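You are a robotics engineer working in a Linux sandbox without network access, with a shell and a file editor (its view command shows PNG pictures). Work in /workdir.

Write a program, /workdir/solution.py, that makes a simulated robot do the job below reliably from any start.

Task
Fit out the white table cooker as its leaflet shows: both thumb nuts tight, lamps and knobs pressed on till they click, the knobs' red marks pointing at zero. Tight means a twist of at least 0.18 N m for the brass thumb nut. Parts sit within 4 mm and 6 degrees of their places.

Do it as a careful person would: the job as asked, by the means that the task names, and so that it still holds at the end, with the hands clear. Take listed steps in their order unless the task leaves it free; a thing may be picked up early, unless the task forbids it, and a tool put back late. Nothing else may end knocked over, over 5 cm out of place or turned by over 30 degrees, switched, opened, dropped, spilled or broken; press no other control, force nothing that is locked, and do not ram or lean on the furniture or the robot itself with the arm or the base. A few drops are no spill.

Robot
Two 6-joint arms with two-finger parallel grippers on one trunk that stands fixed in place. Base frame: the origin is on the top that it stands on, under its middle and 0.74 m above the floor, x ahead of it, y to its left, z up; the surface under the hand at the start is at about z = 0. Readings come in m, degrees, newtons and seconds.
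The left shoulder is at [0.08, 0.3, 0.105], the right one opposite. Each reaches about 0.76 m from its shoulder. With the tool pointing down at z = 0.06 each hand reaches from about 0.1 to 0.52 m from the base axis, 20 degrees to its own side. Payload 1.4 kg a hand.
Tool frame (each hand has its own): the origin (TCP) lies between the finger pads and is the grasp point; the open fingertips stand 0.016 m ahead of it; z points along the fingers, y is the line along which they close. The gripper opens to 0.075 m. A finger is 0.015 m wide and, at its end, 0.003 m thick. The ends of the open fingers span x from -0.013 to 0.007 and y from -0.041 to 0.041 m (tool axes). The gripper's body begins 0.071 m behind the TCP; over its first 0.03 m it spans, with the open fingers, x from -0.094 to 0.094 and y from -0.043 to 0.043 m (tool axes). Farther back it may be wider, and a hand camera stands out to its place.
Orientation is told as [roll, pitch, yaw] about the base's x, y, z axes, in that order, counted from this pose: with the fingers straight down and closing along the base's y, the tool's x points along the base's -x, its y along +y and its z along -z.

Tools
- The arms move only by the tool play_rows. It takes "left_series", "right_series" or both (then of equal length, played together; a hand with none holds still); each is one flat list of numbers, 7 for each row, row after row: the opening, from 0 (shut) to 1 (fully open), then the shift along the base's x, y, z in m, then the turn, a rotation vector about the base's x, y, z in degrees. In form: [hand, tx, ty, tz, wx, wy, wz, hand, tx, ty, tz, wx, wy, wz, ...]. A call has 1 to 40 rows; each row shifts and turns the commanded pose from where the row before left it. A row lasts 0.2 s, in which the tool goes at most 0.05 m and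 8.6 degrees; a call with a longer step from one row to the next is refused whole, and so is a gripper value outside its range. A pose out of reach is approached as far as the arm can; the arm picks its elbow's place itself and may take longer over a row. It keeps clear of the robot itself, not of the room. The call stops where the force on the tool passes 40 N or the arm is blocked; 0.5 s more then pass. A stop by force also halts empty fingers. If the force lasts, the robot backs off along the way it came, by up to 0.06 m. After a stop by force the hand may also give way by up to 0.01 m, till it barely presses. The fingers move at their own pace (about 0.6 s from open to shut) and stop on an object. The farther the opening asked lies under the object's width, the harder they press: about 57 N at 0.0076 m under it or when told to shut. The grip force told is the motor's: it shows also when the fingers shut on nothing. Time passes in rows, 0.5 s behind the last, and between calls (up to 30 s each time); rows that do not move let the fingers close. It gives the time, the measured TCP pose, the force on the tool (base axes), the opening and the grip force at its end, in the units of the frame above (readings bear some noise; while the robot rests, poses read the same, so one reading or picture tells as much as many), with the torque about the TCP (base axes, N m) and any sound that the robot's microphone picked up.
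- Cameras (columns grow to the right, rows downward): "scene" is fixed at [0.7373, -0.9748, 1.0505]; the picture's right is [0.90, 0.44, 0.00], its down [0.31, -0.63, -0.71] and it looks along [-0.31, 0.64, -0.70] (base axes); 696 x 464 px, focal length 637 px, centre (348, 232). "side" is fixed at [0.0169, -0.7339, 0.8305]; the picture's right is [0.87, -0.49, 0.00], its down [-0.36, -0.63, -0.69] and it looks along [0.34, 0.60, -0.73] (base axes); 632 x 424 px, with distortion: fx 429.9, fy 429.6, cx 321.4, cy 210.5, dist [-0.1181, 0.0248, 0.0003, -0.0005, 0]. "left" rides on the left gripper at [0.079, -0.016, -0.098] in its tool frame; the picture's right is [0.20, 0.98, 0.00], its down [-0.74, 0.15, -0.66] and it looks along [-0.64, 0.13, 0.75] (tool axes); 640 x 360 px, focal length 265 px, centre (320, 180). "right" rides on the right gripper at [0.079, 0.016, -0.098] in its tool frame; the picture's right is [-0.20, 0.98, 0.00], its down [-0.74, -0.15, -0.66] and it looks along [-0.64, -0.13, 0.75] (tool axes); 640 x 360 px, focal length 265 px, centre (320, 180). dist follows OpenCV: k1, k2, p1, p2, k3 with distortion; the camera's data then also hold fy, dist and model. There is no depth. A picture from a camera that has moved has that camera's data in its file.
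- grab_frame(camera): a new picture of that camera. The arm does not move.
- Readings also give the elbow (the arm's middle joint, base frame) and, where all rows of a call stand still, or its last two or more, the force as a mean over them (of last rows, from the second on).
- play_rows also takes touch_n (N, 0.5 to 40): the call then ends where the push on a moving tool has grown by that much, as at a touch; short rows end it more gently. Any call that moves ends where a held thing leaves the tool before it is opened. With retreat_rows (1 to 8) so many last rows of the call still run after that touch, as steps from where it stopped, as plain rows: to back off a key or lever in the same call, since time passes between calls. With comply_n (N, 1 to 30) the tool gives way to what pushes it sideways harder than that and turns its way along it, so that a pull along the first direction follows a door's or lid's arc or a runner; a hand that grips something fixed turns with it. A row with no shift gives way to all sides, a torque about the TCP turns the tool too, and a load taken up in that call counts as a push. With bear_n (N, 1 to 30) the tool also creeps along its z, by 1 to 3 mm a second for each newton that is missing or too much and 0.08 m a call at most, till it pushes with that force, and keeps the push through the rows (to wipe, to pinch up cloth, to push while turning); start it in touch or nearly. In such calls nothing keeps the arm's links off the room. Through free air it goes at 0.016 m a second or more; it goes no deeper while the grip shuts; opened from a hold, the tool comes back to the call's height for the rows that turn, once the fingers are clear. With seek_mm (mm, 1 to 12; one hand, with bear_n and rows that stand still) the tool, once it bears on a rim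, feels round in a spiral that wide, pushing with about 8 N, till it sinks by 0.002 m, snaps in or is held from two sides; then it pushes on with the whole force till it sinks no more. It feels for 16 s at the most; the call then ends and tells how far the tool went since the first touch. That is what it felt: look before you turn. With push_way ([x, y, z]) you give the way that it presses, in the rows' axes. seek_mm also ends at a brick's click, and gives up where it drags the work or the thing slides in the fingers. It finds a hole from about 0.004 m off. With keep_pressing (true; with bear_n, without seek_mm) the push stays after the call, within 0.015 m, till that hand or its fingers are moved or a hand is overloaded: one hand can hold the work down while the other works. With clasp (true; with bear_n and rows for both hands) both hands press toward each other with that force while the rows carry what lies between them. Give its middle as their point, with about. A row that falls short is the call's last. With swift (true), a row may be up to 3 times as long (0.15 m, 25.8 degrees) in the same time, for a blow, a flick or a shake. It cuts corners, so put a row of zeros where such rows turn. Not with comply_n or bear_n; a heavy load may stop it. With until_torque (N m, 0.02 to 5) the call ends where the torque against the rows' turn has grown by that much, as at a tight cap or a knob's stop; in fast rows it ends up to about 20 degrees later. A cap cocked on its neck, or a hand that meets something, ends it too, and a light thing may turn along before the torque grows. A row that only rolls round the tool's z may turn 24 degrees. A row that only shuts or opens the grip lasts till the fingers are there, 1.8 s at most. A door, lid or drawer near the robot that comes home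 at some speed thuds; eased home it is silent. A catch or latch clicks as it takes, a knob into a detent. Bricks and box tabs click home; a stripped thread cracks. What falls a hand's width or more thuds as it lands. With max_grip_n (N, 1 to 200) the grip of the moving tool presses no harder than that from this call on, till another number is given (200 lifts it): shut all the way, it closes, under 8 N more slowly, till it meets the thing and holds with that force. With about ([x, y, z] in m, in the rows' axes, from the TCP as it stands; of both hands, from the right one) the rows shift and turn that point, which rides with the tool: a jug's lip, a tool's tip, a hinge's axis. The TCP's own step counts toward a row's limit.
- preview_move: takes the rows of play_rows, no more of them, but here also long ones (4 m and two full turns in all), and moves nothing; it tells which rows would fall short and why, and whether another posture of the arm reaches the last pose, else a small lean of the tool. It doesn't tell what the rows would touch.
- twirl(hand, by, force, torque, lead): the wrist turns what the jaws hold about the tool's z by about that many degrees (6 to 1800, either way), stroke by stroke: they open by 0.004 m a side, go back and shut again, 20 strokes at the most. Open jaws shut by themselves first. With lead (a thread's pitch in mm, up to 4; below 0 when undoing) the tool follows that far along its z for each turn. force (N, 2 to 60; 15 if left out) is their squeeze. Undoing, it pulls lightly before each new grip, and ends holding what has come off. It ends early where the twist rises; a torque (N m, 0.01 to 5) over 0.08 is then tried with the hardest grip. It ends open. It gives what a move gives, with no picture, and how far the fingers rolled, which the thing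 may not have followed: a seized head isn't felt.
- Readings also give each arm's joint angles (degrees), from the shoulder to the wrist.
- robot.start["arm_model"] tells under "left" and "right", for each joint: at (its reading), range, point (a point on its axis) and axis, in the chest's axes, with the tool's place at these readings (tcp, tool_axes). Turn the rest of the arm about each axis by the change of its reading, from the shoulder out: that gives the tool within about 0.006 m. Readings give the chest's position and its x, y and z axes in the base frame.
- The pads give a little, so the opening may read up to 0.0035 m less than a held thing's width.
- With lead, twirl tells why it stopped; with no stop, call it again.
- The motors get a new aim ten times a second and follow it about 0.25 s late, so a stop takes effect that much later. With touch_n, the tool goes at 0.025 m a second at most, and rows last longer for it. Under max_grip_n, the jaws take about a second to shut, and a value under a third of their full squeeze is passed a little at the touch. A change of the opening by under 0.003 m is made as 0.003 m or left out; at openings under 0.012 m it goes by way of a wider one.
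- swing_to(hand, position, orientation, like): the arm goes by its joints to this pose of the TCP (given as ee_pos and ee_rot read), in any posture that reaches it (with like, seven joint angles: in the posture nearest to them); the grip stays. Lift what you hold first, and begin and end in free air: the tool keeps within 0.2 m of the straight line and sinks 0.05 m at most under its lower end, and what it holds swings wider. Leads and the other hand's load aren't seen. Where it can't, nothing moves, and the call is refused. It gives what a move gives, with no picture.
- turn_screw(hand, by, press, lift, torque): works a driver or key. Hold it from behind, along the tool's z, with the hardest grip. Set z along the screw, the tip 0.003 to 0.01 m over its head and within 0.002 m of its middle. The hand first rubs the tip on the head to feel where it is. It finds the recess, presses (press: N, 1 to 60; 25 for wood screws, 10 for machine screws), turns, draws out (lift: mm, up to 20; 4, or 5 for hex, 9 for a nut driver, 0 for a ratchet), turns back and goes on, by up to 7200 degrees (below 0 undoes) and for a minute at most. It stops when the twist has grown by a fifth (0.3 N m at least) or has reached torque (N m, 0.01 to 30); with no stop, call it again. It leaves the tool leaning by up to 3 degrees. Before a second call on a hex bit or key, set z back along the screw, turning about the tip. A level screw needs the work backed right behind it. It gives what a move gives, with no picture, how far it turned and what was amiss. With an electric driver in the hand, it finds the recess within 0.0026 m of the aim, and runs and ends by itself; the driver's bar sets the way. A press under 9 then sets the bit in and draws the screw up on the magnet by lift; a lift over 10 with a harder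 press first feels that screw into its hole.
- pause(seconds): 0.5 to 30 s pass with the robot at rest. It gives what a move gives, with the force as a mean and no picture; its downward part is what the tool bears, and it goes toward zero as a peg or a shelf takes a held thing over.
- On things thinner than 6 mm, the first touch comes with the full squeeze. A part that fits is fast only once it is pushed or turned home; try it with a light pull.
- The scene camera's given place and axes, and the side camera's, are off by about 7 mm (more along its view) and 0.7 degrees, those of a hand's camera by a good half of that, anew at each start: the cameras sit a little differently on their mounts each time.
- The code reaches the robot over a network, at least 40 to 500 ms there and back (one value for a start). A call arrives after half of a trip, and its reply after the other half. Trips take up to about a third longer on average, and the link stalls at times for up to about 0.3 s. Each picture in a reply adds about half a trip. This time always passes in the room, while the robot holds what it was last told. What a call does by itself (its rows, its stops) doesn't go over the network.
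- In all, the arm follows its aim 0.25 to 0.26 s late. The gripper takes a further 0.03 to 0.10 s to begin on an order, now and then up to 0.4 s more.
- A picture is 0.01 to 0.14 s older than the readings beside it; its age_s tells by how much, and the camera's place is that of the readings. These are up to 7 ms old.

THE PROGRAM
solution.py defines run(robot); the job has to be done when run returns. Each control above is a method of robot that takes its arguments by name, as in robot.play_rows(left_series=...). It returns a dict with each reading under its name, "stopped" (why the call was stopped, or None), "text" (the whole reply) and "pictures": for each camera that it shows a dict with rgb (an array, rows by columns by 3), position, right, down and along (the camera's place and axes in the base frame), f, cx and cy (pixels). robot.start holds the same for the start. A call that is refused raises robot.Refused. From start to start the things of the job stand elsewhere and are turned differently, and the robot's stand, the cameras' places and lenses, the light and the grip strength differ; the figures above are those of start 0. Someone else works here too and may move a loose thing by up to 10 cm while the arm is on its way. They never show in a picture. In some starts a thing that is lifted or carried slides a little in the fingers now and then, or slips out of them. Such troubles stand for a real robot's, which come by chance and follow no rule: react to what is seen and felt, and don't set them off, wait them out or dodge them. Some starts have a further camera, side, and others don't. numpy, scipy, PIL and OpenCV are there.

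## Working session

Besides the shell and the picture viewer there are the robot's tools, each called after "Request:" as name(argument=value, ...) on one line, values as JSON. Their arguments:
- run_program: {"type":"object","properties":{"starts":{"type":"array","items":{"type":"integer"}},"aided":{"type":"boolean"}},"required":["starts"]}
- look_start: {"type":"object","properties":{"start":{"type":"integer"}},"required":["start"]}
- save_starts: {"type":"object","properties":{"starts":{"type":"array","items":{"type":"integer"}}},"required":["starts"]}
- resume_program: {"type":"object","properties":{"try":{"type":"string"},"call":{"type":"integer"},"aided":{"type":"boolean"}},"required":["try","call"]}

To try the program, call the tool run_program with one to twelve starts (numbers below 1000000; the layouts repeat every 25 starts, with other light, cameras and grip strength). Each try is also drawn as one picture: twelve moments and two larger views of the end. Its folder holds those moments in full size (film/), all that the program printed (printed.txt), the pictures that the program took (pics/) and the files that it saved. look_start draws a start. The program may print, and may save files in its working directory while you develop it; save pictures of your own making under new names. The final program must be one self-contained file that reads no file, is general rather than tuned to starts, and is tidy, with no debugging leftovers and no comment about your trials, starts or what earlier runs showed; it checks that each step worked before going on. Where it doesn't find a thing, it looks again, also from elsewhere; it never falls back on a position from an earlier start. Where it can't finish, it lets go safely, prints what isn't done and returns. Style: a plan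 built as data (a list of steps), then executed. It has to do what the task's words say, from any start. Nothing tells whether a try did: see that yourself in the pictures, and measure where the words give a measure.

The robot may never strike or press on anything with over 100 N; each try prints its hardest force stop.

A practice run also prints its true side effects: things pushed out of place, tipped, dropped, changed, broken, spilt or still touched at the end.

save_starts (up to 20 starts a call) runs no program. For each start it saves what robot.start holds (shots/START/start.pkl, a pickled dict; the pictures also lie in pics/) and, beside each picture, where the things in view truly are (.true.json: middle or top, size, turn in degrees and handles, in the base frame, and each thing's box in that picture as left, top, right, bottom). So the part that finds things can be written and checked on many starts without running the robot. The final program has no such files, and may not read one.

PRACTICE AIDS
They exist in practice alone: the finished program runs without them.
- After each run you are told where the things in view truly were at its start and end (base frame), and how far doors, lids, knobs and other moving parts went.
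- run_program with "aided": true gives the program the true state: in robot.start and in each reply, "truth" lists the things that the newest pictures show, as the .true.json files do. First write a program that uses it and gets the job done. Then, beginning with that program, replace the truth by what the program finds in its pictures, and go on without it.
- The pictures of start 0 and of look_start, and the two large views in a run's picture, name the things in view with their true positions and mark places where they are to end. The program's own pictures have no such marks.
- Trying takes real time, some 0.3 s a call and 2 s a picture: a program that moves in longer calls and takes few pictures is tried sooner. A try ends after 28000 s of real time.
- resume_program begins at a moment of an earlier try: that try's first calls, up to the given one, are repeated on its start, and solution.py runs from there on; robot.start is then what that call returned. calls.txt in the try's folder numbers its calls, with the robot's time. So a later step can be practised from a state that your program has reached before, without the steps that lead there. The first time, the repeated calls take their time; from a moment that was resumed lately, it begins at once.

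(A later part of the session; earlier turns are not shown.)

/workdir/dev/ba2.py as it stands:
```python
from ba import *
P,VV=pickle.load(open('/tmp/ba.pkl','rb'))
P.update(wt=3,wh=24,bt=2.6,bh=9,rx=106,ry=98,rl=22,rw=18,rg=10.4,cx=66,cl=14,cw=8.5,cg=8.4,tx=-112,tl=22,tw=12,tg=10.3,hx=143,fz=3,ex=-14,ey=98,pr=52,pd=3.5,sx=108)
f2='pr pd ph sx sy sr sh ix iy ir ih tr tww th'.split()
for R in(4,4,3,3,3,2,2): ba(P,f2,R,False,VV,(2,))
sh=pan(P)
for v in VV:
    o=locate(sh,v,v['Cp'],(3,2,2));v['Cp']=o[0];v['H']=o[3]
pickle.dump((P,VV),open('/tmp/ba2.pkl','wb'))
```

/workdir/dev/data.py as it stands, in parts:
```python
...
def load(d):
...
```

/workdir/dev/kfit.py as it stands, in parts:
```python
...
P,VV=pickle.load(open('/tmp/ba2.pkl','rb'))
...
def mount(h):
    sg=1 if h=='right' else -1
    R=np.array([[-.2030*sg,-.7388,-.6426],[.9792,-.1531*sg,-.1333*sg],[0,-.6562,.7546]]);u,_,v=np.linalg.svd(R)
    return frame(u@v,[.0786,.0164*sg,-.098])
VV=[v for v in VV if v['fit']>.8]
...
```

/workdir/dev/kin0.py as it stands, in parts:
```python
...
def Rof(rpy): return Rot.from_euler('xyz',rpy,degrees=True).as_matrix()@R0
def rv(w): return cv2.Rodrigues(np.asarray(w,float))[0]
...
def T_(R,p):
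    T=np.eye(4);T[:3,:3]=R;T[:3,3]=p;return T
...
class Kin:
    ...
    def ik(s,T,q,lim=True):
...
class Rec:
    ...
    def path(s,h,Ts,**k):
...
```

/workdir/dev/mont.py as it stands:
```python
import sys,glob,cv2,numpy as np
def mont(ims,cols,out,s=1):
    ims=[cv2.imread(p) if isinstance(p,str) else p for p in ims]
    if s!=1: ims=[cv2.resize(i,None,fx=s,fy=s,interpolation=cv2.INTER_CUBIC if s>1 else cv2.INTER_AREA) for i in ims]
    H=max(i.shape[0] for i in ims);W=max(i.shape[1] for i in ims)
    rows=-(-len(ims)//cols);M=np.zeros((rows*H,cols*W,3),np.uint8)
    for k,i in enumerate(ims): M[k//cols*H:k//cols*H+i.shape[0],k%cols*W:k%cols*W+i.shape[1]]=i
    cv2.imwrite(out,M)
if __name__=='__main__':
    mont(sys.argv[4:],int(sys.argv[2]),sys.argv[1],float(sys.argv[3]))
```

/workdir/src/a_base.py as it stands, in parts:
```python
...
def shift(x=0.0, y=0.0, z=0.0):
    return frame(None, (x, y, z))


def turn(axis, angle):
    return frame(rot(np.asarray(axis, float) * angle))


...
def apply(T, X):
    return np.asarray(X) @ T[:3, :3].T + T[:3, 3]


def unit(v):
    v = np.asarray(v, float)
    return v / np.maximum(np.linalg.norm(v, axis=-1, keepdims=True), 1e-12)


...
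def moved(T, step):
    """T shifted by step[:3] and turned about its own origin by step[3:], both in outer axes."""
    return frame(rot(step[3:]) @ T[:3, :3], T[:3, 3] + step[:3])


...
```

```bash
cd /workdir; export OMP_NUM_THREADS=1; python3 dev/ba2.py | tail -3; python3 dev/kfit.py
```

```text
0.929 {'pr': 51.97, 'pd': 3.42, 'ph': 13.5, 'sx': 105.75, 'sy': 165.88, 'sr': 8.05, 'sh': 39.53, 'ix': -110.42, 'iy': 23.5, 'ir': 2.9, 'ih': 36.98, 'tr': 84.31, 'tww': 6.13, 'th': 27.52}
0.929 {'pr': 51.98, 'pd': 3.47, 'ph': 13.53, 'sx': 105.75, 'sy': 165.89, 'sr': 8.06, 'sh': 39.53, 'ix': -110.44, 'iy': 23.5, 'ir': 2.93, 'ih': 36.96, 'tr': 84.27, 'tww': 6.11, 'th': 27.54}
0.929 {'pr': 51.98, 'pd': 3.49, 'ph': 13.55, 'sx': 105.76, 'sy': 165.89, 'sr': 8.06, 'sh': 39.53, 'ix': -110.44, 'iy': 23.5, 'ir': 2.93, 'ih': 36.95, 'tr': 84.25, 'tww': 6.09, 'th': 27.57}
0 left 13 off [-0.7  0.5  1.1 -1.  -1.3 -3.4] mount [ 3.4  3.9 -3.7] [ 0.4 -0.5 -0. ] rms [0.8 1.  1. ] [0.21 0.18 0.2 ]
    [ 56.  15.  94.  47.  81. -50.] [-0.11  0.08  0.14  0.19  0.11 -0.25] [ 1.  1. -1. -1. -1. -1.] [0.02 0.03 0.03]
    [ 32.  40.  49.  85.  73. -41.] [ 0.14 -0.24 -0.06  0.17 -0.05 -0.03] [-1.  1. -1.  1. -1.  1.] [0.02 0.02 0.01]
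    [ 36.  23.  82.  71.  80. -66.] [-0.17  0.29 -0.6   0.44 -0.2  -0.07] [ 1. -1.  1. -1.  1. -1.] [0.02 0.02 0.02]
    [ 59. -10. 119.  66.  97. -32.] [-0.2   0.05  0.35 -0.35 -0.04 -0.05] [ 1. -1.  1. -1.  1.  1.] [0.03 0.02 0.01]
    [39. 29. 74. 73. 93. 64.] [ 0.29 -0.19 -0.1   0.16  0.14  0.13] [-1.  1. -1.  1. -1.  1.] [0.02 0.03 0.02]
    [ 54.  17.  92.  74. 100. -13.] [-0.06  0.64 -0.66  0.18  0.05  0.29] [ 1. -1.  1.  1.  1. -1.] [0.02 0.03 0.01]
    [ 30. -31. 133.  56.  78. -89.] [ 0.15 -0.11  0.17 -0.16 -0.19 -0.1 ] [-1. -1.  1. -1. -1. -1.] [0.01 0.02 0.02]
    [46. 24. 81. 77. 84. -9.] [-0.19  0.05 -0.2  -0.13  0.07  0.08] [ 1.  1. -1.  1.  1.  1.] [0.01 0.02 0.01]
    [ 23.  12. 102.  73.  78.  45.] [ 0.13 -0.06 -0.37 -0.17 -0.09  0.06] [-1. -1.  1. -1. -1.  1.] [0.06 0.05 0.02]
    [50. 41. 51. 84. 87.  5.] [-0.05 -0.15  0.19  0.07  0.12  0.17] [ 1.  1. -1.  1.  1. -1.] [0.02 0.03 0.01]
    [ 66.  36.  65.  79. 111. -19.] [-0.1   0.35 -0.08  0.15  0.01  0.18] [ 1. -1.  1. -1.  1. -1.] [0.02 0.04 0.01]
    [45.  8. 98. 75. 82. 20.] [ 0.21  0.22 -0.33  0.19  0.26  0.11] [-1. -1.  1. -1. -1.  1.] [0.02 0.02 0.01]
    [ 53.   7. 101.  54.  86.  42.] [-0.12 -0.17  0.41 -0.05  0.18 -0.28] [ 1. -1.  1. -1.  1.  1.] [0.01 0.02 0.01]
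0 right 14 off [-0.3  1.1  0.5  0.1  0.6 -1.2] mount [ 0.2  3.9 -1.2] [-0.6  0.  -0.1] rms [0.8 1.  0.9] [0.21 0.09 0.18]
    [39. 10. 97. 56. 77. 97.] [ 0.04  0.07 -0.09  0.03  0.14  0.01] [ 1.  1. -1. -1. -1.  1.] [0.01 0.02 0.01]
    [45. 10. 99. 73. 99. 44.] [-0.18 -0.08  0.15 -0.39 -0.15  0.14] [ 1.  1.  1.  1.  1. -1.] [0.01 0.02 0.01]
    [37. 17. 86. 66. 75. 32.] [ 0.2  -0.17  0.06  0.16 -0.01 -0.05] [-1.  1. -1. -1. -1. -1.] [0.02 0.03 0.03]
    [ 35.  29.  67.  77.  85. -69.] [ 0.08  0.06 -0.33  0.31 -0.2  -0.05] [-1.  1. -1.  1.  1. -1.] [0.02 0.02 0.01]
    [ 37.  27.  71.  78.  72. -79.] [-0.16  0.13 -0.3   0.31  0.2   0.04] [ 1. -1.  1.  1. -1. -1.] [0.02 0.02 0.01]
    [ 49.  31.  68.  84. 103.  89.] [-0.13  0.03 -0.05 -0.13 -0.08  0.16] [ 1.  1. -1.  1.  1.  1.] [0.01 0.02 0.01]
    [37. 28. 78. 68. 83. 74.] [ 0.21  0.13 -0.31  0.16  0.05  0.09] [-1. -1.  1. -1. -1. -1.] [0.02 0.02 0.01]
    [ 31.  14.  88.  71.  85. -63.] [ 0.12  0.04 -0.19  0.14 -0.2   0.  ] [-1. -1.  1.  1.  1. -1.] [0.01 0.02 0.01]
    [ 45.   8. 101.  46.  74.  48.] [-0.15 -0.01  0.33 -0.09  0.09 -0.35] [ 1. -1.  1. -1. -1.  1.] [0.01 0.02 0.01]
    [58. 14. 97. 51. 91. 75.] [-0.29  0.1   0.24 -0.11  0.   -0.43] [ 1.  1. -1.  1.  1.  1.] [0.01 0.01 0.01]
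    [ 22.   3. 108.  63.  73.  12.] [ 0.27 -0.07 -0.03 -0.18 -0.16  0.17] [-1. -1.  1.  1. -1. -1.] [0.01 0.02 0.02]
    [ 45.  17.  89.  70. 106.  80.] [-0.09  0.03 -0.02 -0.06 -0.23  0.06] [ 1.  1. -1.  1.  1.  1.] [0.02 0.02 0.02]
    [46. 30. 65. 74. 77. 27.] [-0.16  0.03 -0.17  0.43  0.09 -0.1 ] [ 1.  1. -1.  1. -1. -1.] [0.03 0.03 0.03]
    [39. 15. 92. 66. 79. 92.] [ 0.29  0.15 -0.2   0.02  0.04  0.11] [-1. -1.  1. -1.  1.  1.] [0.01 0.02 0.01]
1 left 11 off [-0.2 -1.5  4.3 -4.2 -1.9 -0.4] mount [ 1.7 -0.1  0.4] [-0.3 -0.2  0. ] rms [0.9 0.7 1.5] [0.37 0.21 0.24]
1 right 14 off [ 1.6 -0.5  2.3 -3.2  2.4 -0.3] mount [ 6.3 -1.  -0.1] [0.1 0.  0. ] rms [0.8 0.8 1.4] [0.24 0.13 0.18]
8 left 8 off [-0.   1.4 -0.8  1.4  1.3 -0.3] mount [1.2 2.2 4.5] [-0.3  0.2 -0.1] rms [1.  1.  1.2] [0.17 0.12 0.16]
8 right 14 off [-0.4  0.2  1.5 -0.8 -0.2  0.8] mount [ 1.3  2.8 -2.1] [ 0.4 -0.  -0.1] rms [0.6 0.8 1.2] [0.28 0.14 0.2 ]
11 left 13 off [-0.2  0.2  2.1 -1.7 -0.6  0.2] mount [ 0.3 -2.3 -2.1] [ 0.3 -0.   0.1] rms [0.7 0.9 1.3] [0.29 0.1  0.28]
11 right 13 off [-0.5  0.6  0.7 -0.1 -0.2 -2.8] mount [ 0.8  1.9 -1.2] [-0.4  0.  -0.1] rms [0.8 1.3 0.8] [0.23 0.24 0.17]
```

```bash
cd /workdir; export OMP_NUM_THREADS=1; cat > dev/kfit2.py <<'E'
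from kfit import *
def torque(K,q,mass=(1.47,.98,.47,.4,.75),com=(-.03,0,-.10)):
    T,A,Pp=K.fk(q,True)
    w=Pp[3]+A[3]*0
    c=[(Pp[1]+Pp[2])/2,Pp[2]+(Pp[3]-Pp[2])*.5,Pp[4],Pp[5],apply(T,com)]
    tau=np.zeros(6)
    for j,(m,x) in enumerate(zip(mass,c)):
        for i in range(j+2): tau[i]+=np.cross(x-Pp[i],[0,0,-9.81*m])@A[i]
    return tau
groups={}
for v in VV:
    groups.setdefault((v['s'],v['h']),[]).append(v)
    K=kin[v['h']];v['tau']=torque(K,v['qq']);d=v['q']-v['qprev'];v['dir']=np.clip(d/(.5*DEG),-1,1)
    v['L']=np.linalg.inv(np.linalg.cholesky(v['cov']+np.diag([.0003]*3+[.001]*3)**2))
groups={k:W for k,W in groups.items() if len(W)>7}
print('tau mean',np.mean([v['tau'] for v in VV],0),np.std([v['tau'] for v in VV],0))
def lin(v,x):
    K=kin[v['h']];h=v['h']
    dq=x[:6]+x[15:21]*v['tau']+x[21:27]*v['dir']+x[27:33]*np.tanh(v['tau']/.05)
    return gap(v['Cp'],inv(v['P']@shift(x[12],x[13])@turn(EZ,x[14]))@K.fk(v['qq']+dq)@moved(mount(h),x[6:12]))
for k,W in groups.items():
    sd=np.r_[[.03]*6,[.003]*3,[.006]*3,.0003,.0003,.005,[.0001,.005,.005,.02,.03,.03],[.005]*6,[1e-5,1e-5,1e-5,1e-5,.003,.003]]
    f=lambda x:np.r_[np.ravel([v['L']@lin(v,x) for v in W]),x/sd]
    x=least_squares(f,np.zeros(33),x_scale=sd,max_nfev=6).x;r=np.array([lin(v,x) for v in W])
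    print(k,'off',(x[:6]/DEG).round(1),'c',(x[16:21]/DEG).round(2),'b',(x[21:27]/DEG).round(2),(x[31:33]/DEG).round(2),'rms',(r.std(0)[:3]/MM).round(1),(r.std(0)[3:]/DEG).round(2))
E
python3 dev/kfit2.py
```

```text
tau mean [ 0.      8.0093  5.4846  0.2853  0.0099 -0.0007] [0.     2.0094 0.2658 0.2632 0.1411 0.0195]
(0, 'right') off [-0.4  0.9 -1.5  0.2  0.6 -1.1] c [ 0.01  0.34  0.4  -0.9   2.27] b [-0.17 -0.01 -0.02  0.03  0.01 -0.06] [0.26 0.2 ] rms [0.3 0.4 0.7] [0.09 0.07 0.08]
(0, 'left') off [-0.7  0.  -1.8 -1.  -1.4 -3.3] c [ 0.05  0.53  0.   -0.54  0.05] b [-0.14 -0.2  -0.08  0.    0.03  0.  ] [0.17 0.02] rms [0.6 0.7 0.8] [0.18 0.12 0.13]
(1, 'right') off [ 1.6 -0.7  0.7 -3.3  2.4 -0.5] c [ 0.05  0.21  0.36  0.87 -0.33] b [-0.11 -0.15 -0.19 -0.   -0.   -0.04] [-0.01  0.09] rms [0.7 0.4 0.9] [0.19 0.08 0.1 ]
(1, 'left') off [-0.2 -2.3  1.8 -4.  -1.9 -0.5] c [ 0.14  0.34  0.41 -1.64 -1.43] b [-0.07 -0.09 -0.1  -0.02 -0.05 -0.12] [ 0.19 -0.23] rms [0.8 0.6 0.9] [0.26 0.1  0.16]
(3, 'left') off [ 0.2 -2.3  3.2 -4.7  0.1  4. ] c [0.16 0.12 0.47 0.27 0.68] b [-0.12 -0.13 -0.03  0.   -0.02 -0.07] [-0.1   0.04] rms [1.1 1.  1. ] [0.28 0.15 0.13]
(5, 'right') off [ 0.6  0.5 -2.4 -1.2  2.   1.3] c [-0.02  0.67  0.08 -0.74 -0.3 ] b [-0.1   0.01 -0.07 -0.09 -0.15 -0.09] [-0.08 -0.1 ] rms [0.4 0.2 0.5] [0.07 0.08 0.07]
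(5, 'left') off [ 0.9 -0.   1.  -1.1  2.   1.8] c [ 0.04  0.04  0.35 -4.07  0.86] b [-0.04 -0.07  0.25 -0.   -0.34  0.02] [0.11 0.2 ] rms [0.7 0.9 0.9] [0.16 0.12 0.08]
(8, 'right') off [-0.4 -0.6 -0.1 -0.8 -0.1  1. ] c [0.09 0.27 0.67 0.09 0.46] b [-0.16 -0.15 -0.07  0.03 -0.14  0.01] [-0.05  0.09] rms [0.5 0.4 0.9] [0.17 0.09 0.07]
(8, 'left') off [-0.1  0.9  3.4  1.   1.3 -0.3] c [ 0.04 -0.72  0.9  -2.48  0.35] b [-0.15 -0.13 -0.07 -0.07 -0.22 -0.08] [0.   0.06] rms [0.6 0.6 0.7] [0.11 0.1  0.06]
(11, 'right') off [-0.5  0.9 -1.6 -0.2 -0.2 -2.7] c [-0.05  0.46  0.83  0.11 -1.24] b [-0.19  0.01  0.04 -0.05 -0.17 -0.1 ] [-0.11 -0.16] rms [0.3 0.5 0.7] [0.13 0.08 0.09]
(11, 'left') off [-0.2 -0.6 -1.1 -1.4 -0.6  0.2] c [ 0.11  0.46  0.5  -0.42  1.75] b [-0.08 -0.1   0.08  0.13 -0.1   0.13] [-0.06  0.63] rms [0.5 0.6 0.9] [0.18 0.11 0.16]
```

```bash
cd /workdir; export OMP_NUM_THREADS=1; cat > dev/kfit3.py <<'E'
from kfit import *
from scipy.optimize import minimize
def torque(K,q,mass=(1.47,.98,.47,.4,.75),com=(-.03,0,-.10)):
    T,A,Pp=K.fk(q,True)
    c=[(Pp[1]+Pp[2])/2,Pp[2]+(Pp[3]-Pp[2])*.5,Pp[4],Pp[5],apply(T,com)]
    tau=np.zeros(6)
    for j,(m,x) in enumerate(zip(mass,c)):
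        for i in range(j+2): tau[i]+=np.cross(x-Pp[i],[0,0,-9.81*m])@A[i]
    return tau
groups={}
for v in VV: groups.setdefault((v['s'],v['h']),[]).append(v)
groups={k:W for k,W in groups.items() if len(W)>7}
G=[]
for (s,h),W in groups.items():
    K=kin[h]
    def model(v,x): return K.fk(v['qq']+x[:6])@moved(mount(h),x[6:12])
    x=least_squares(lambda x:np.r_[np.ravel([gap(v['P']@v['Cp'],model(v,x))/([.001]*3+[.003]*3) for v in W]),x/np.r_[[.04]*6,[.003]*3,[.006]*3]],np.zeros(12),x_scale=.01).x
    Y=[];Fs={};cov=[]
    def add(n,c): Fs.setdefault(n,[]).append(np.array(c).reshape(6,-1))
    for v in W:
        C=model(v,x);T,A,Pp=K.fk(v['qq']+x[:6],True);p=C[:3,3]
        tw=lambda a,o:np.r_[np.cross(a,p-o),a]
        Jq=np.array([tw(a,o) for a,o in zip(A,Pp)]).T
        Jm=np.array([gap(model(v,x+d*1e-6),C)/1e-6 for d in np.eye(12)[6:]]).T
        Y.append(gap(v['P']@v['Cp'],C)+Jq@x[:6]+Jm@x[6:]);cov.append(v['cov'])
        tau=torque(K,v['qq']);d=np.clip((v['q']-v['qprev'])/(.5*DEG),-1,1);q=v['qq']
        add('off',Jq);add('mt',Jm[:,:3]*.1);add('mr',Jm[:,3:])
        add('panxy',np.eye(6)[:,:2]*.1);add('panyaw',tw(EZ,v['P'][:3,3]));add('z',np.eye(6)[:,2]*.1);add('tilt',np.array([tw(EX,Pp[0]),tw(EY,Pp[0])]).T)
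        add('link',np.array([np.r_[unit(Pp[2]-Pp[1]),0,0,0],np.r_[unit(Pp[3]-Pp[2]),0,0,0]]).T*.1)
        add('axis',np.array([tw(unit(Pp[2]-Pp[1]),Pp[1]),tw(unit(Pp[3]-Pp[2]),Pp[2])]).T)
        for i in range(6):
            if i: add(f'tau{i}',Jq[:,i]*tau[i])
            add(f'dir{i}',Jq[:,i]*d[i])
        add('sg4',Jq[:,4]*np.tanh(tau[4]/.05));add('sg3',Jq[:,3]*np.tanh(tau[3]/.05))
        add('gain',Jq*q);add('sin',np.c_[Jq*np.sin(q),Jq*np.cos(q)]);add('sin2',np.c_[Jq*np.sin(2*q),Jq*np.cos(2*q)])
        add('sin5',np.c_[Jq*np.sin(5*q),Jq*np.cos(5*q)])
        add('_nq',Jq[:,:3]);add('_nw',Jq[:,3:]);add('_np',np.eye(6)[:,:3]*.1);add('_nr',np.eye(6)[:,3:])
    from scipy.linalg import block_diag
    Ks={n:(block_diag(*[f@f.T for f in c]) if n[0]=='_' else np.vstack(c)@np.vstack(c).T) for n,c in Fs.items()};Ks['_vis']=block_diag(*cov)/DEG**2*.01
    G.append((np.ravel(Y)/DEG,Ks))
names=list(G[0][1])
def nll(l):
    t=0;g=np.zeros(len(l));s=np.exp(2*l)
    for y,Ks in G:
        M=sum(a*Ks[n] for a,n in zip(s,names))+1e-8*np.eye(len(y));Mi=np.linalg.inv(M);al=Mi@y
        t+=.5*y@al+.5*np.linalg.slogdet(M)[1];B=Mi-np.outer(al,al);g+=s*np.array([(B*Ks[n]).sum() for n in names])
    return t,g
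r=minimize(nll,np.full(len(names),np.log(.2)),jac=True,method='L-BFGS-B',bounds=[(-7,4)]*len(names))
print(r.fun,{n:round(float(np.exp(l)),3) for n,l in zip(names,r.x)})
E
python3 dev/kfit3.py
```

```text
-1669.3996086376949 {'off': 1.169, 'mt': 2.106, 'mr': 0.302, 'panxy': 2.395, 'panyaw': 0.021, 'z': 4.52, 'tilt': 0.972, 'link': 0.007, 'axis': 0.001, 'dir0': 0.146, 'tau1': 0.045, 'dir1': 0.037, 'tau2': 0.045, 'dir2': 0.001, 'tau3': 0.372, 'dir3': 0.044, 'tau4': 0.478, 'dir4': 0.07, 'tau5': 1.32, 'dir5': 0.053, 'sg4': 0.107, 'sg3': 0.112, 'gain': 0.001, 'sin': 0.001, 'sin2': 0.001, 'sin5': 0.01, '_nq': 0.017, '_nw': 0.026, '_np': 0.072, '_nr': 0.001, '_vis': 27.29}
```

```bash
cd /workdir; export OMP_NUM_THREADS=1
cat > /tmp/t.py <<'E'
import sys; sys.path.insert(0,'/workdir/dev')
from kfit3 import torque
E
cat > dev/fric.py <<'E'
from data import *
def joints(d):
    log=pickle.load(open(d+'/log.pkl','rb'));st=log[0][2];kin={h:Kin(st,h) for h in('left','right')}
    cmd={h:T_(Rof(st[h+'_ee_rot']),st[h+'_ee_pos']) for h in kin};out={h:[] for h in kin};qp={h:np.radians(np.array(st[h+'_joint angles'])[J]) for h in kin}
    for n,k,r in log[1:]:
        if n!='play_rows': continue
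        for h in kin:
            if h+'_series' not in k: continue
            for row in np.reshape(k[h+'_series'],(-1,7)): cmd[h]=T_(rv(np.radians(row[4:]))@cmd[h][:3,:3],cmd[h][:3,3]+row[1:4])
            q=np.radians(np.array(r[h+'_joint angles'])[J]);qc,_=kin[h].ik(cmd[h],q,False);qm,_=kin[h].ik(T_(Rof(r[h+'_ee_rot']),r[h+'_ee_pos']),q,False)
            qm=(q+qm)/2;out[h].append((np.degrees(qm),np.degrees(qm-qp[h]),np.degrees(qc-qm)));qp[h]=qm
    return out
if __name__=='__main__':
    np.set_printoptions(precision=2)
    for q,d,l in joints('runs/005_start0')['right'][:38:2]: print(q,d,l)
    for s in(0,1,3,5,8,11):
        o=joints(f'runs/006_start{s}')
        for h in o:
            d=np.array([a[1] for a in o[h]]);l=np.array([a[2] for a in o[h]])
            print(s,h,' | '.join('%5.2f(%.2f) %5.2f(%.2f)'%(l[d[:,i]>2,i].mean(),l[d[:,i]>2,i].std(),l[d[:,i]<-2,i].mean(),l[d[:,i]<-2,i].std()) for i in range(6)))
E
python3 dev/fric.py
```

```text
[35.48 16.91 93.5  70.3  89.16  5.48] [ 34.98  -8.29  20.   -11.5   -0.34   4.88] [ 0.49 -0.81  0.64 -0.54  0.84  0.49]
[35.61 16.94 93.49 70.29 89.11  5.46] [-0.05  0.02 -0.02 -0.1   0.   -0.  ] [ 0.16 -0.48  0.2  -0.42  0.89  0.31]
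[35.48 16.92 93.49 70.3  89.11  5.43] [-0.04 -0.    0.01 -0.01 -0.    0.01] [ 0.1  -0.11 -0.27 -0.33  0.89  0.15]
[35.38 16.99 93.2  70.32 89.17  5.38] [-0.02  0.06 -0.27  0.01  0.06 -0.02] [ 0.01  0.18 -0.45 -0.24  0.83  0.01]
[35.6  16.9  93.22 70.29 89.18  5.45] [-0.01 -0.02 -0.    0.02  0.   -0.06] [-0.02 -0.09  0.   -0.32  0.82  0.13]
[35.68 16.92 93.21 70.21 89.68  5.48] [-0.03  0.01  0.   -0.01  0.2  -0.03] [ 0.1  -0.46  0.47 -0.34  0.32  0.3 ]
[35.77 16.92 93.47 70.2  89.72  5.62] [ 0.07 -0.    0.09  0.01 -0.01  0.01] [ 0.2  -0.82  0.67 -0.44  0.28  0.35]
[36.02 16.59 94.02 70.08 89.72  5.82] [ 0.02 -0.13  0.33 -0.1  -0.01  0.02] [ 0.14 -0.84  0.57 -0.42  0.29  0.35]
[36.19 16.01 94.6  69.98 89.72  5.99] [ 0.2  -0.32  0.34 -0.12  0.    0.2 ] [ 0.17 -0.62  0.45 -0.42  0.28  0.37]
[36.08 16.04 94.61 69.9  89.72  5.98] [-0.11 -0.01  0.02 -0.01  0.   -0.01] [-0.12  0.07 -0.46 -0.14  0.28 -0.01]
[36.21 16.12 94.36 70.01 89.72  6.01] [ 0.03  0.02 -0.15  0.03  0.    0.03] [ 0.03  0.24 -0.55 -0.17  0.28  0.23]
[36.37 16.14 93.95 70.   89.7   6.17] [ 0.1   0.05 -0.16  0.01  0.01  0.1 ] [ 0.13  0.48 -0.48 -0.08  0.3   0.33]
[36.76 16.27 93.66 70.   89.7   6.56] [ 0.18  0.06 -0.03  0.07 -0.01  0.18] [ 0.01  0.61 -0.53 -0.01  0.3   0.21]
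[36.58 16.19 93.72 69.97 89.71  6.48] [-0.1  -0.07  0.06 -0.04  0.01 -0.  ] [-0.08  0.43 -0.25 -0.06  0.29  0.02]
[36.5  16.22 93.69 69.98 89.71  6.5 ] [-0.01 -0.01  0.01  0.05 -0.   -0.01] [-0.26  0.14  0.12 -0.14  0.29 -0.26]
[36.3  16.24 93.67 69.93 89.71  6.35] [-0.1  0.  -0.   0.  -0.  -0.1] [-0.34 -0.14  0.47 -0.16  0.29 -0.39]
[36.08 16.21 93.79 69.89 89.71  6.18] [-0.11 -0.03  0.11 -0.03  0.   -0.06] [-0.38 -0.36  0.69 -0.2   0.29 -0.48]
[35.8  16.17 94.24 69.88 89.79  5.9 ] [-0.18 -0.03  0.23 -0.1  -0.   -0.13] [-0.38 -0.58  0.56 -0.27  0.22 -0.48]
[36.01 16.21 94.18 70.01 89.78  5.96] [ 0.15 -0.   -0.02  0.02  0.    0.05] [-0.04 -0.11 -0.04 -0.24  0.22  0.01]
0 left  0.17(0.18) -0.32(0.20) |  0.64(0.25) -0.68(0.22) |  0.42(0.16) -0.56(0.46) |  0.47(0.31) -0.38(0.33) |  0.24(0.19) -0.40(0.17) |  0.41(0.17) -0.39(0.24)
0 right  0.33(0.15) -0.26(0.14) |  0.62(0.16) -0.75(0.39) |  0.42(0.33) -0.53(0.56) |  0.37(0.35) -0.44(0.31) |  0.43(0.13) -0.49(0.10) |  0.47(0.26) -0.35(0.14)
1 left  0.21(0.13) -0.19(0.11) |  0.69(0.17) -0.56(0.33) |  0.44(0.29) -0.74(0.23) |  0.62(0.13) -0.30(0.27) |  0.26(0.09) -0.38(0.17) |  0.47(0.14) -0.42(0.15)
1 right  0.22(0.09) -0.23(0.17) |  0.67(0.20) -0.48(0.30) |  0.47(0.35) -0.62(0.41) |  0.20(0.34) -0.36(0.24) |  0.54(0.07) -0.42(0.15) |  0.39(0.15) -0.54(0.17)
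3 left  0.12(0.15) -0.29(0.26) |  0.87(0.30) -0.52(0.19) |  0.58(0.33) -0.98(0.48) |  0.49(0.22) -0.21(0.31) |  0.27(0.13) -0.42(0.14) |  0.30(0.23) -0.47(0.28)
3 right  0.24(0.15) -0.22(0.13) |  0.50(0.23) -0.58(0.19) |  0.79(0.20) -0.41(0.39) |  0.21(0.22) -0.43(0.29) |  0.42(0.15) -0.42(0.13) |  0.32(0.14) -0.40(0.25)
5 left  0.21(0.10) -0.28(0.08) |  0.69(0.25) -0.57(0.17) |  0.44(0.17) -0.72(0.34) |  0.48(0.29) -0.48(0.15) |  0.46(0.14) -0.34(0.15) |  0.30(0.14) -0.49(0.22)
5 right  0.29(0.08) -0.30(0.10) |  0.71(0.16) -0.51(0.11) |  0.41(0.20) -0.80(0.17) |  0.51(0.11) -0.34(0.16) |  0.45(0.12) -0.39(0.14) |  0.48(0.18) -0.38(0.11)
8 left  0.25(0.10) -0.28(0.24) |  0.75(0.42) -0.65(0.22) |  0.48(0.29) -0.68(0.79) |  0.48(0.53) -0.51(0.23) |  0.44(0.10) -0.34(0.13) |  0.36(0.22) -0.33(0.25)
8 right  0.30(0.08) -0.14(0.16) |  0.63(0.26) -0.83(0.26) |  0.57(0.34) -0.72(0.37) |  0.44(0.23) -0.31(0.25) |  0.34(0.08) -0.45(0.15) |  0.44(0.15) -0.36(0.17)
11 left  0.35(0.19) -0.28(0.12) |  0.86(0.48) -0.66(0.25) |  0.57(0.22) -0.88(0.57) |  0.41(0.20) -0.27(0.20) |  0.59(0.18) -0.60(0.07) |  0.43(0.21) -0.38(0.27)
11 right  0.29(0.14) -0.18(0.18) |  0.84(0.25) -0.72(0.24) |  0.52(0.35) -0.72(0.40) |  0.25(0.22) -0.29(0.09) |  0.41(0.19) -0.39(0.12) |  0.37(0.13) -0.46(0.11)
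```

```bash
cd /workdir; ls; cat src/a_base.py; cat src/c_shape.py
```

```text
dev
pics
runs
shots
solution.py
src
start0
v
vz.py
import itertools
import math

import cv2
import numpy as np
from scipy import ndimage
from scipy.spatial.transform import Rotation

cv2.setNumThreads(1)

MM = 0.001
DEG = math.pi / 180
EX, EY, EZ = np.eye(3)
HANDS = ("left", "right")


# ------------------------------------------------------------------------------------------------
# Frames
# ------------------------------------------------------------------------------------------------

def rot(w):
    """Rotation matrix of a rotation vector."""
    return cv2.Rodrigues(np.asarray(w, float))[0]


def rotvec(R):
    return Rotation.from_matrix(R[:3, :3]).as_rotvec()


def frame(R=None, p=(0, 0, 0)):
    T = np.eye(4)
    if R is not None:
        T[:3, :3] = R
    T[:3, 3] = p
    return T


def shift(x=0.0, y=0.0, z=0.0):
    return frame(None, (x, y, z))


def turn(axis, angle):
    return frame(rot(np.asarray(axis, float) * angle))


def inv(T):
    return frame(T[:3, :3].T, -T[:3, :3].T @ T[:3, 3])


def apply(T, X):
    return np.asarray(X) @ T[:3, :3].T + T[:3, 3]


def unit(v):
    v = np.asarray(v, float)
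    return v / np.maximum(np.linalg.norm(v, axis=-1, keepdims=True), 1e-12)


def norm(v):
    return float(np.linalg.norm(v))


def wrap(angle, period=2 * math.pi):
    return (angle + period / 2) % period - period / 2


def moved(T, step):
    """T shifted by step[:3] and turned about its own origin by step[3:], both in outer axes."""
    return frame(rot(step[3:]) @ T[:3, :3], T[:3, 3] + step[:3])


def gap(A, B):
    """The step that takes frame B to frame A."""
    return np.r_[A[:3, 3] - B[:3, 3], rotvec(A[:3, :3] @ B[:3, :3].T)]


def yaw_of(T):
    return math.atan2(T[1, 0] - T[0, 1], T[0, 0] + T[1, 1])


def angle_between(a, b):
    return math.atan2(norm(np.cross(a, b)), float(np.dot(a, b)))


def swing(a, b):
    """The shortest rotation that takes direction a to direction b."""
    axis = np.cross(a, b)
    if norm(axis) < 1e-9:
        axis = np.cross(a, EX if abs(a[0]) < 0.9 else EY)
    return rot(unit(axis) * angle_between(a, b))


def stiffness(shift_sd, turn_sd):
    """Information matrix of a pose that is known within these deviations."""
    sd = np.r_[np.broadcast_to(shift_sd, 3), np.broadcast_to(turn_sd, 3)]
    return np.diag(sd ** -2.0)


# ------------------------------------------------------------------------------------------------
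# Shapes: unions of painted convex solids
# ------------------------------------------------------------------------------------------------

class Solid:
    """A convex solid between two rings of corners, with a paint for its sides and its top."""

    def __init__(self, low, high, paint, top=None, smooth=False, step=1.5 * MM):
        self.low, self.high = np.array(low, float), np.array(high, float)
        self.paint, self.top, self.smooth, self.step = paint, top or paint, smooth, step

    def at(self, T):
        return Solid(apply(T, self.low), apply(T, self.high), self.paint, self.top, self.smooth, self.step)


def box(x, y, z, paint, **options):
    """A box from its ranges in millimetres."""
    ring = [(x[0], y[0]), (x[1], y[0]), (x[1], y[1]), (x[0], y[1])]
    low, high = (np.array([(a, b, c) for a, b in ring]) * MM for c in z)
    return Solid(low, high, paint, **options)


def drum(radius, z, paint, centre=(0, 0), taper=0.0, sides=16, **options):
    """An upright cylinder, cone or (with few sides) prism; millimetres."""
    a = np.arange(sides) * 2 * math.pi / sides
    smooth = sides > 8
    grow = 2 / (1 + math.cos(math.pi / sides)) if smooth else 1
    low, high = (np.c_[centre[0] + r * grow * np.cos(a), centre[1] + r * grow * np.sin(a), np.full(sides, c)] * MM
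                 for r, c in zip((radius, radius - taper), z))
    return Solid(low, high, paint, smooth=smooth, **options)


class Shape:
    """Solids with what is needed to cast rays at them and to draw their edges."""

    def __init__(self, solids):
        self.solids = list(solids)
        width = max(len(s.low) for s in self.solids) + 2
        count = len(self.solids)
        self.normal, self.offset = np.zeros((count, width, 3)), np.ones((count, width))
        self.paint = np.zeros((count, width), int)
        self.centre, self.radius = np.zeros((count, 3)), np.zeros(count)
        edges = []
        for i, s in enumerate(self.solids):
            n = len(s.low)
            corners = np.vstack([s.low, s.high])
            centre = self.centre[i] = corners.mean(0)
            self.radius[i] = np.linalg.norm(corners - centre, axis=1).max()
            low2, high2 = np.roll(s.low, -1, 0), np.roll(s.high, -1, 0)
            normals = unit(np.vstack([np.cross(high2 - s.low, s.high - low2),
                                      np.cross(s.low, low2).sum(0), np.cross(s.high, high2).sum(0)]))
            spots = np.vstack([(s.low + low2 + s.high + high2) / 4, s.low.mean(0), s.high.mean(0)])
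            normals *= np.sign(np.sum(normals * (spots - centre), 1))[:, None]
            self.normal[i, :n + 2], self.offset[i, :n + 2] = normals, np.sum(normals * spots, 1)
            self.paint[i, :n + 1], self.paint[i, n + 1] = PAINT[s.paint], PAINT[s.top]
            side = np.arange(n)
            begin, end = np.vstack([s.low, s.high, s.low]), np.vstack([low2, high2, s.high])
            one, two = np.r_[side, side, side], np.r_[side * 0 + n, side * 0 + n + 1, np.roll(side, 1)]
            length = np.linalg.norm(end - begin, axis=1)
            pieces = np.maximum(np.round(length / s.step), length > 0.6 * MM).astype(int)
            k = np.repeat(np.arange(3 * n), pieces)
            along = (np.arange(len(k)) - np.repeat(np.cumsum(pieces) - pieces, pieces) + 0.5) / pieces[k]
            edges.append(np.c_[begin[k] + along[:, None] * (end - begin)[k], unit(end - begin)[k],
                               normals[one[k]], normals[two[k]], s.smooth & (k >= 2 * n), np.full(len(k), i)])
        edges = np.vstack(edges)
        self.points, self.tangents = edges[:, 0:3], edges[:, 3:6]
        self.face_a, self.face_b = edges[:, 6:9], edges[:, 9:12]
        self.smooth, self.owner = edges[:, 12] > 0, edges[:, 13].astype(int)
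        self.corners = np.vstack([np.vstack([s.low, s.high]) for s in self.solids])

    def cast(self, eye, rays):
        """Distance, paint and normal of what each unit ray hits first; infinity and -1 for a miss."""
        to = self.centre - eye
        reach = rays @ to.T
        ray, solid = np.nonzero((np.sum(to * to, 1) - reach ** 2 < self.radius ** 2) & (reach > -self.radius))
        rate = np.einsum("pkc,pc->pk", self.normal[solid], rays[ray])
        room = (self.offset - self.normal @ eye)[solid]
        t = room / np.where(np.abs(rate) < 1e-12, 1e-12, rate)
        enter = np.where(rate <= -1e-12, t, -np.inf)
        face = enter.argmax(1)
        near = enter[np.arange(len(face)), face]
        hit = np.flatnonzero((near < np.where(rate > -1e-12, t, np.inf).min(1, initial=np.inf)) & (near > 0))
        hit = hit[np.argsort(-near[hit])]
        depth, paint, normal = np.full(len(rays), np.inf), np.full(len(rays), -1), np.zeros((len(rays), 3))
        depth[ray[hit]] = near[hit]
        paint[ray[hit]] = self.paint[solid[hit], face[hit]]
        normal[ray[hit]] = self.normal[solid[hit], face[hit]]
        return depth, paint, normal

    def outline(self, eye, keep=None):
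        """Edge samples that show from the eye: indices, cross directions, paints behind and ahead."""
        sight = self.points - eye
        a, b = np.sum(sight * self.face_a, 1) < 0, np.sum(sight * self.face_b, 1) < 0
        shown = (a != b) | (a & b & ~self.smooth)
        k = np.flatnonzero(shown if keep is None else shown & keep)
        distance = np.linalg.norm(sight[k], axis=1)
        rays = sight[k] / distance[:, None]
        cross = np.cross(rays, self.tangents[k])
        steep = np.linalg.norm(cross, axis=1) > 0.25
        cross = unit(cross)
        cross *= np.where(np.sum(cross * (self.face_a[k] + self.face_b[k]), 1) < 0, -1, 1)[:, None]
        d1, p1, n1 = self.cast(eye, unit(rays - 0.0015 * cross))
        d2, p2, n2 = self.cast(eye, unit(rays + 0.0015 * cross))
        d1, d2 = np.minimum(d1, 9), np.minimum(d2, 9)
        own = np.abs(np.minimum(d1, d2) - distance) < 2 * MM
        real = (p1 != p2) | (np.sum(n1 * n2, 1) < 0.8) | (np.abs(d1 - d2) > 3 * MM)
        good = own & real & steep & (p1 >= 0)
        return k[good], cross[good], p1[good], p2[good]
```

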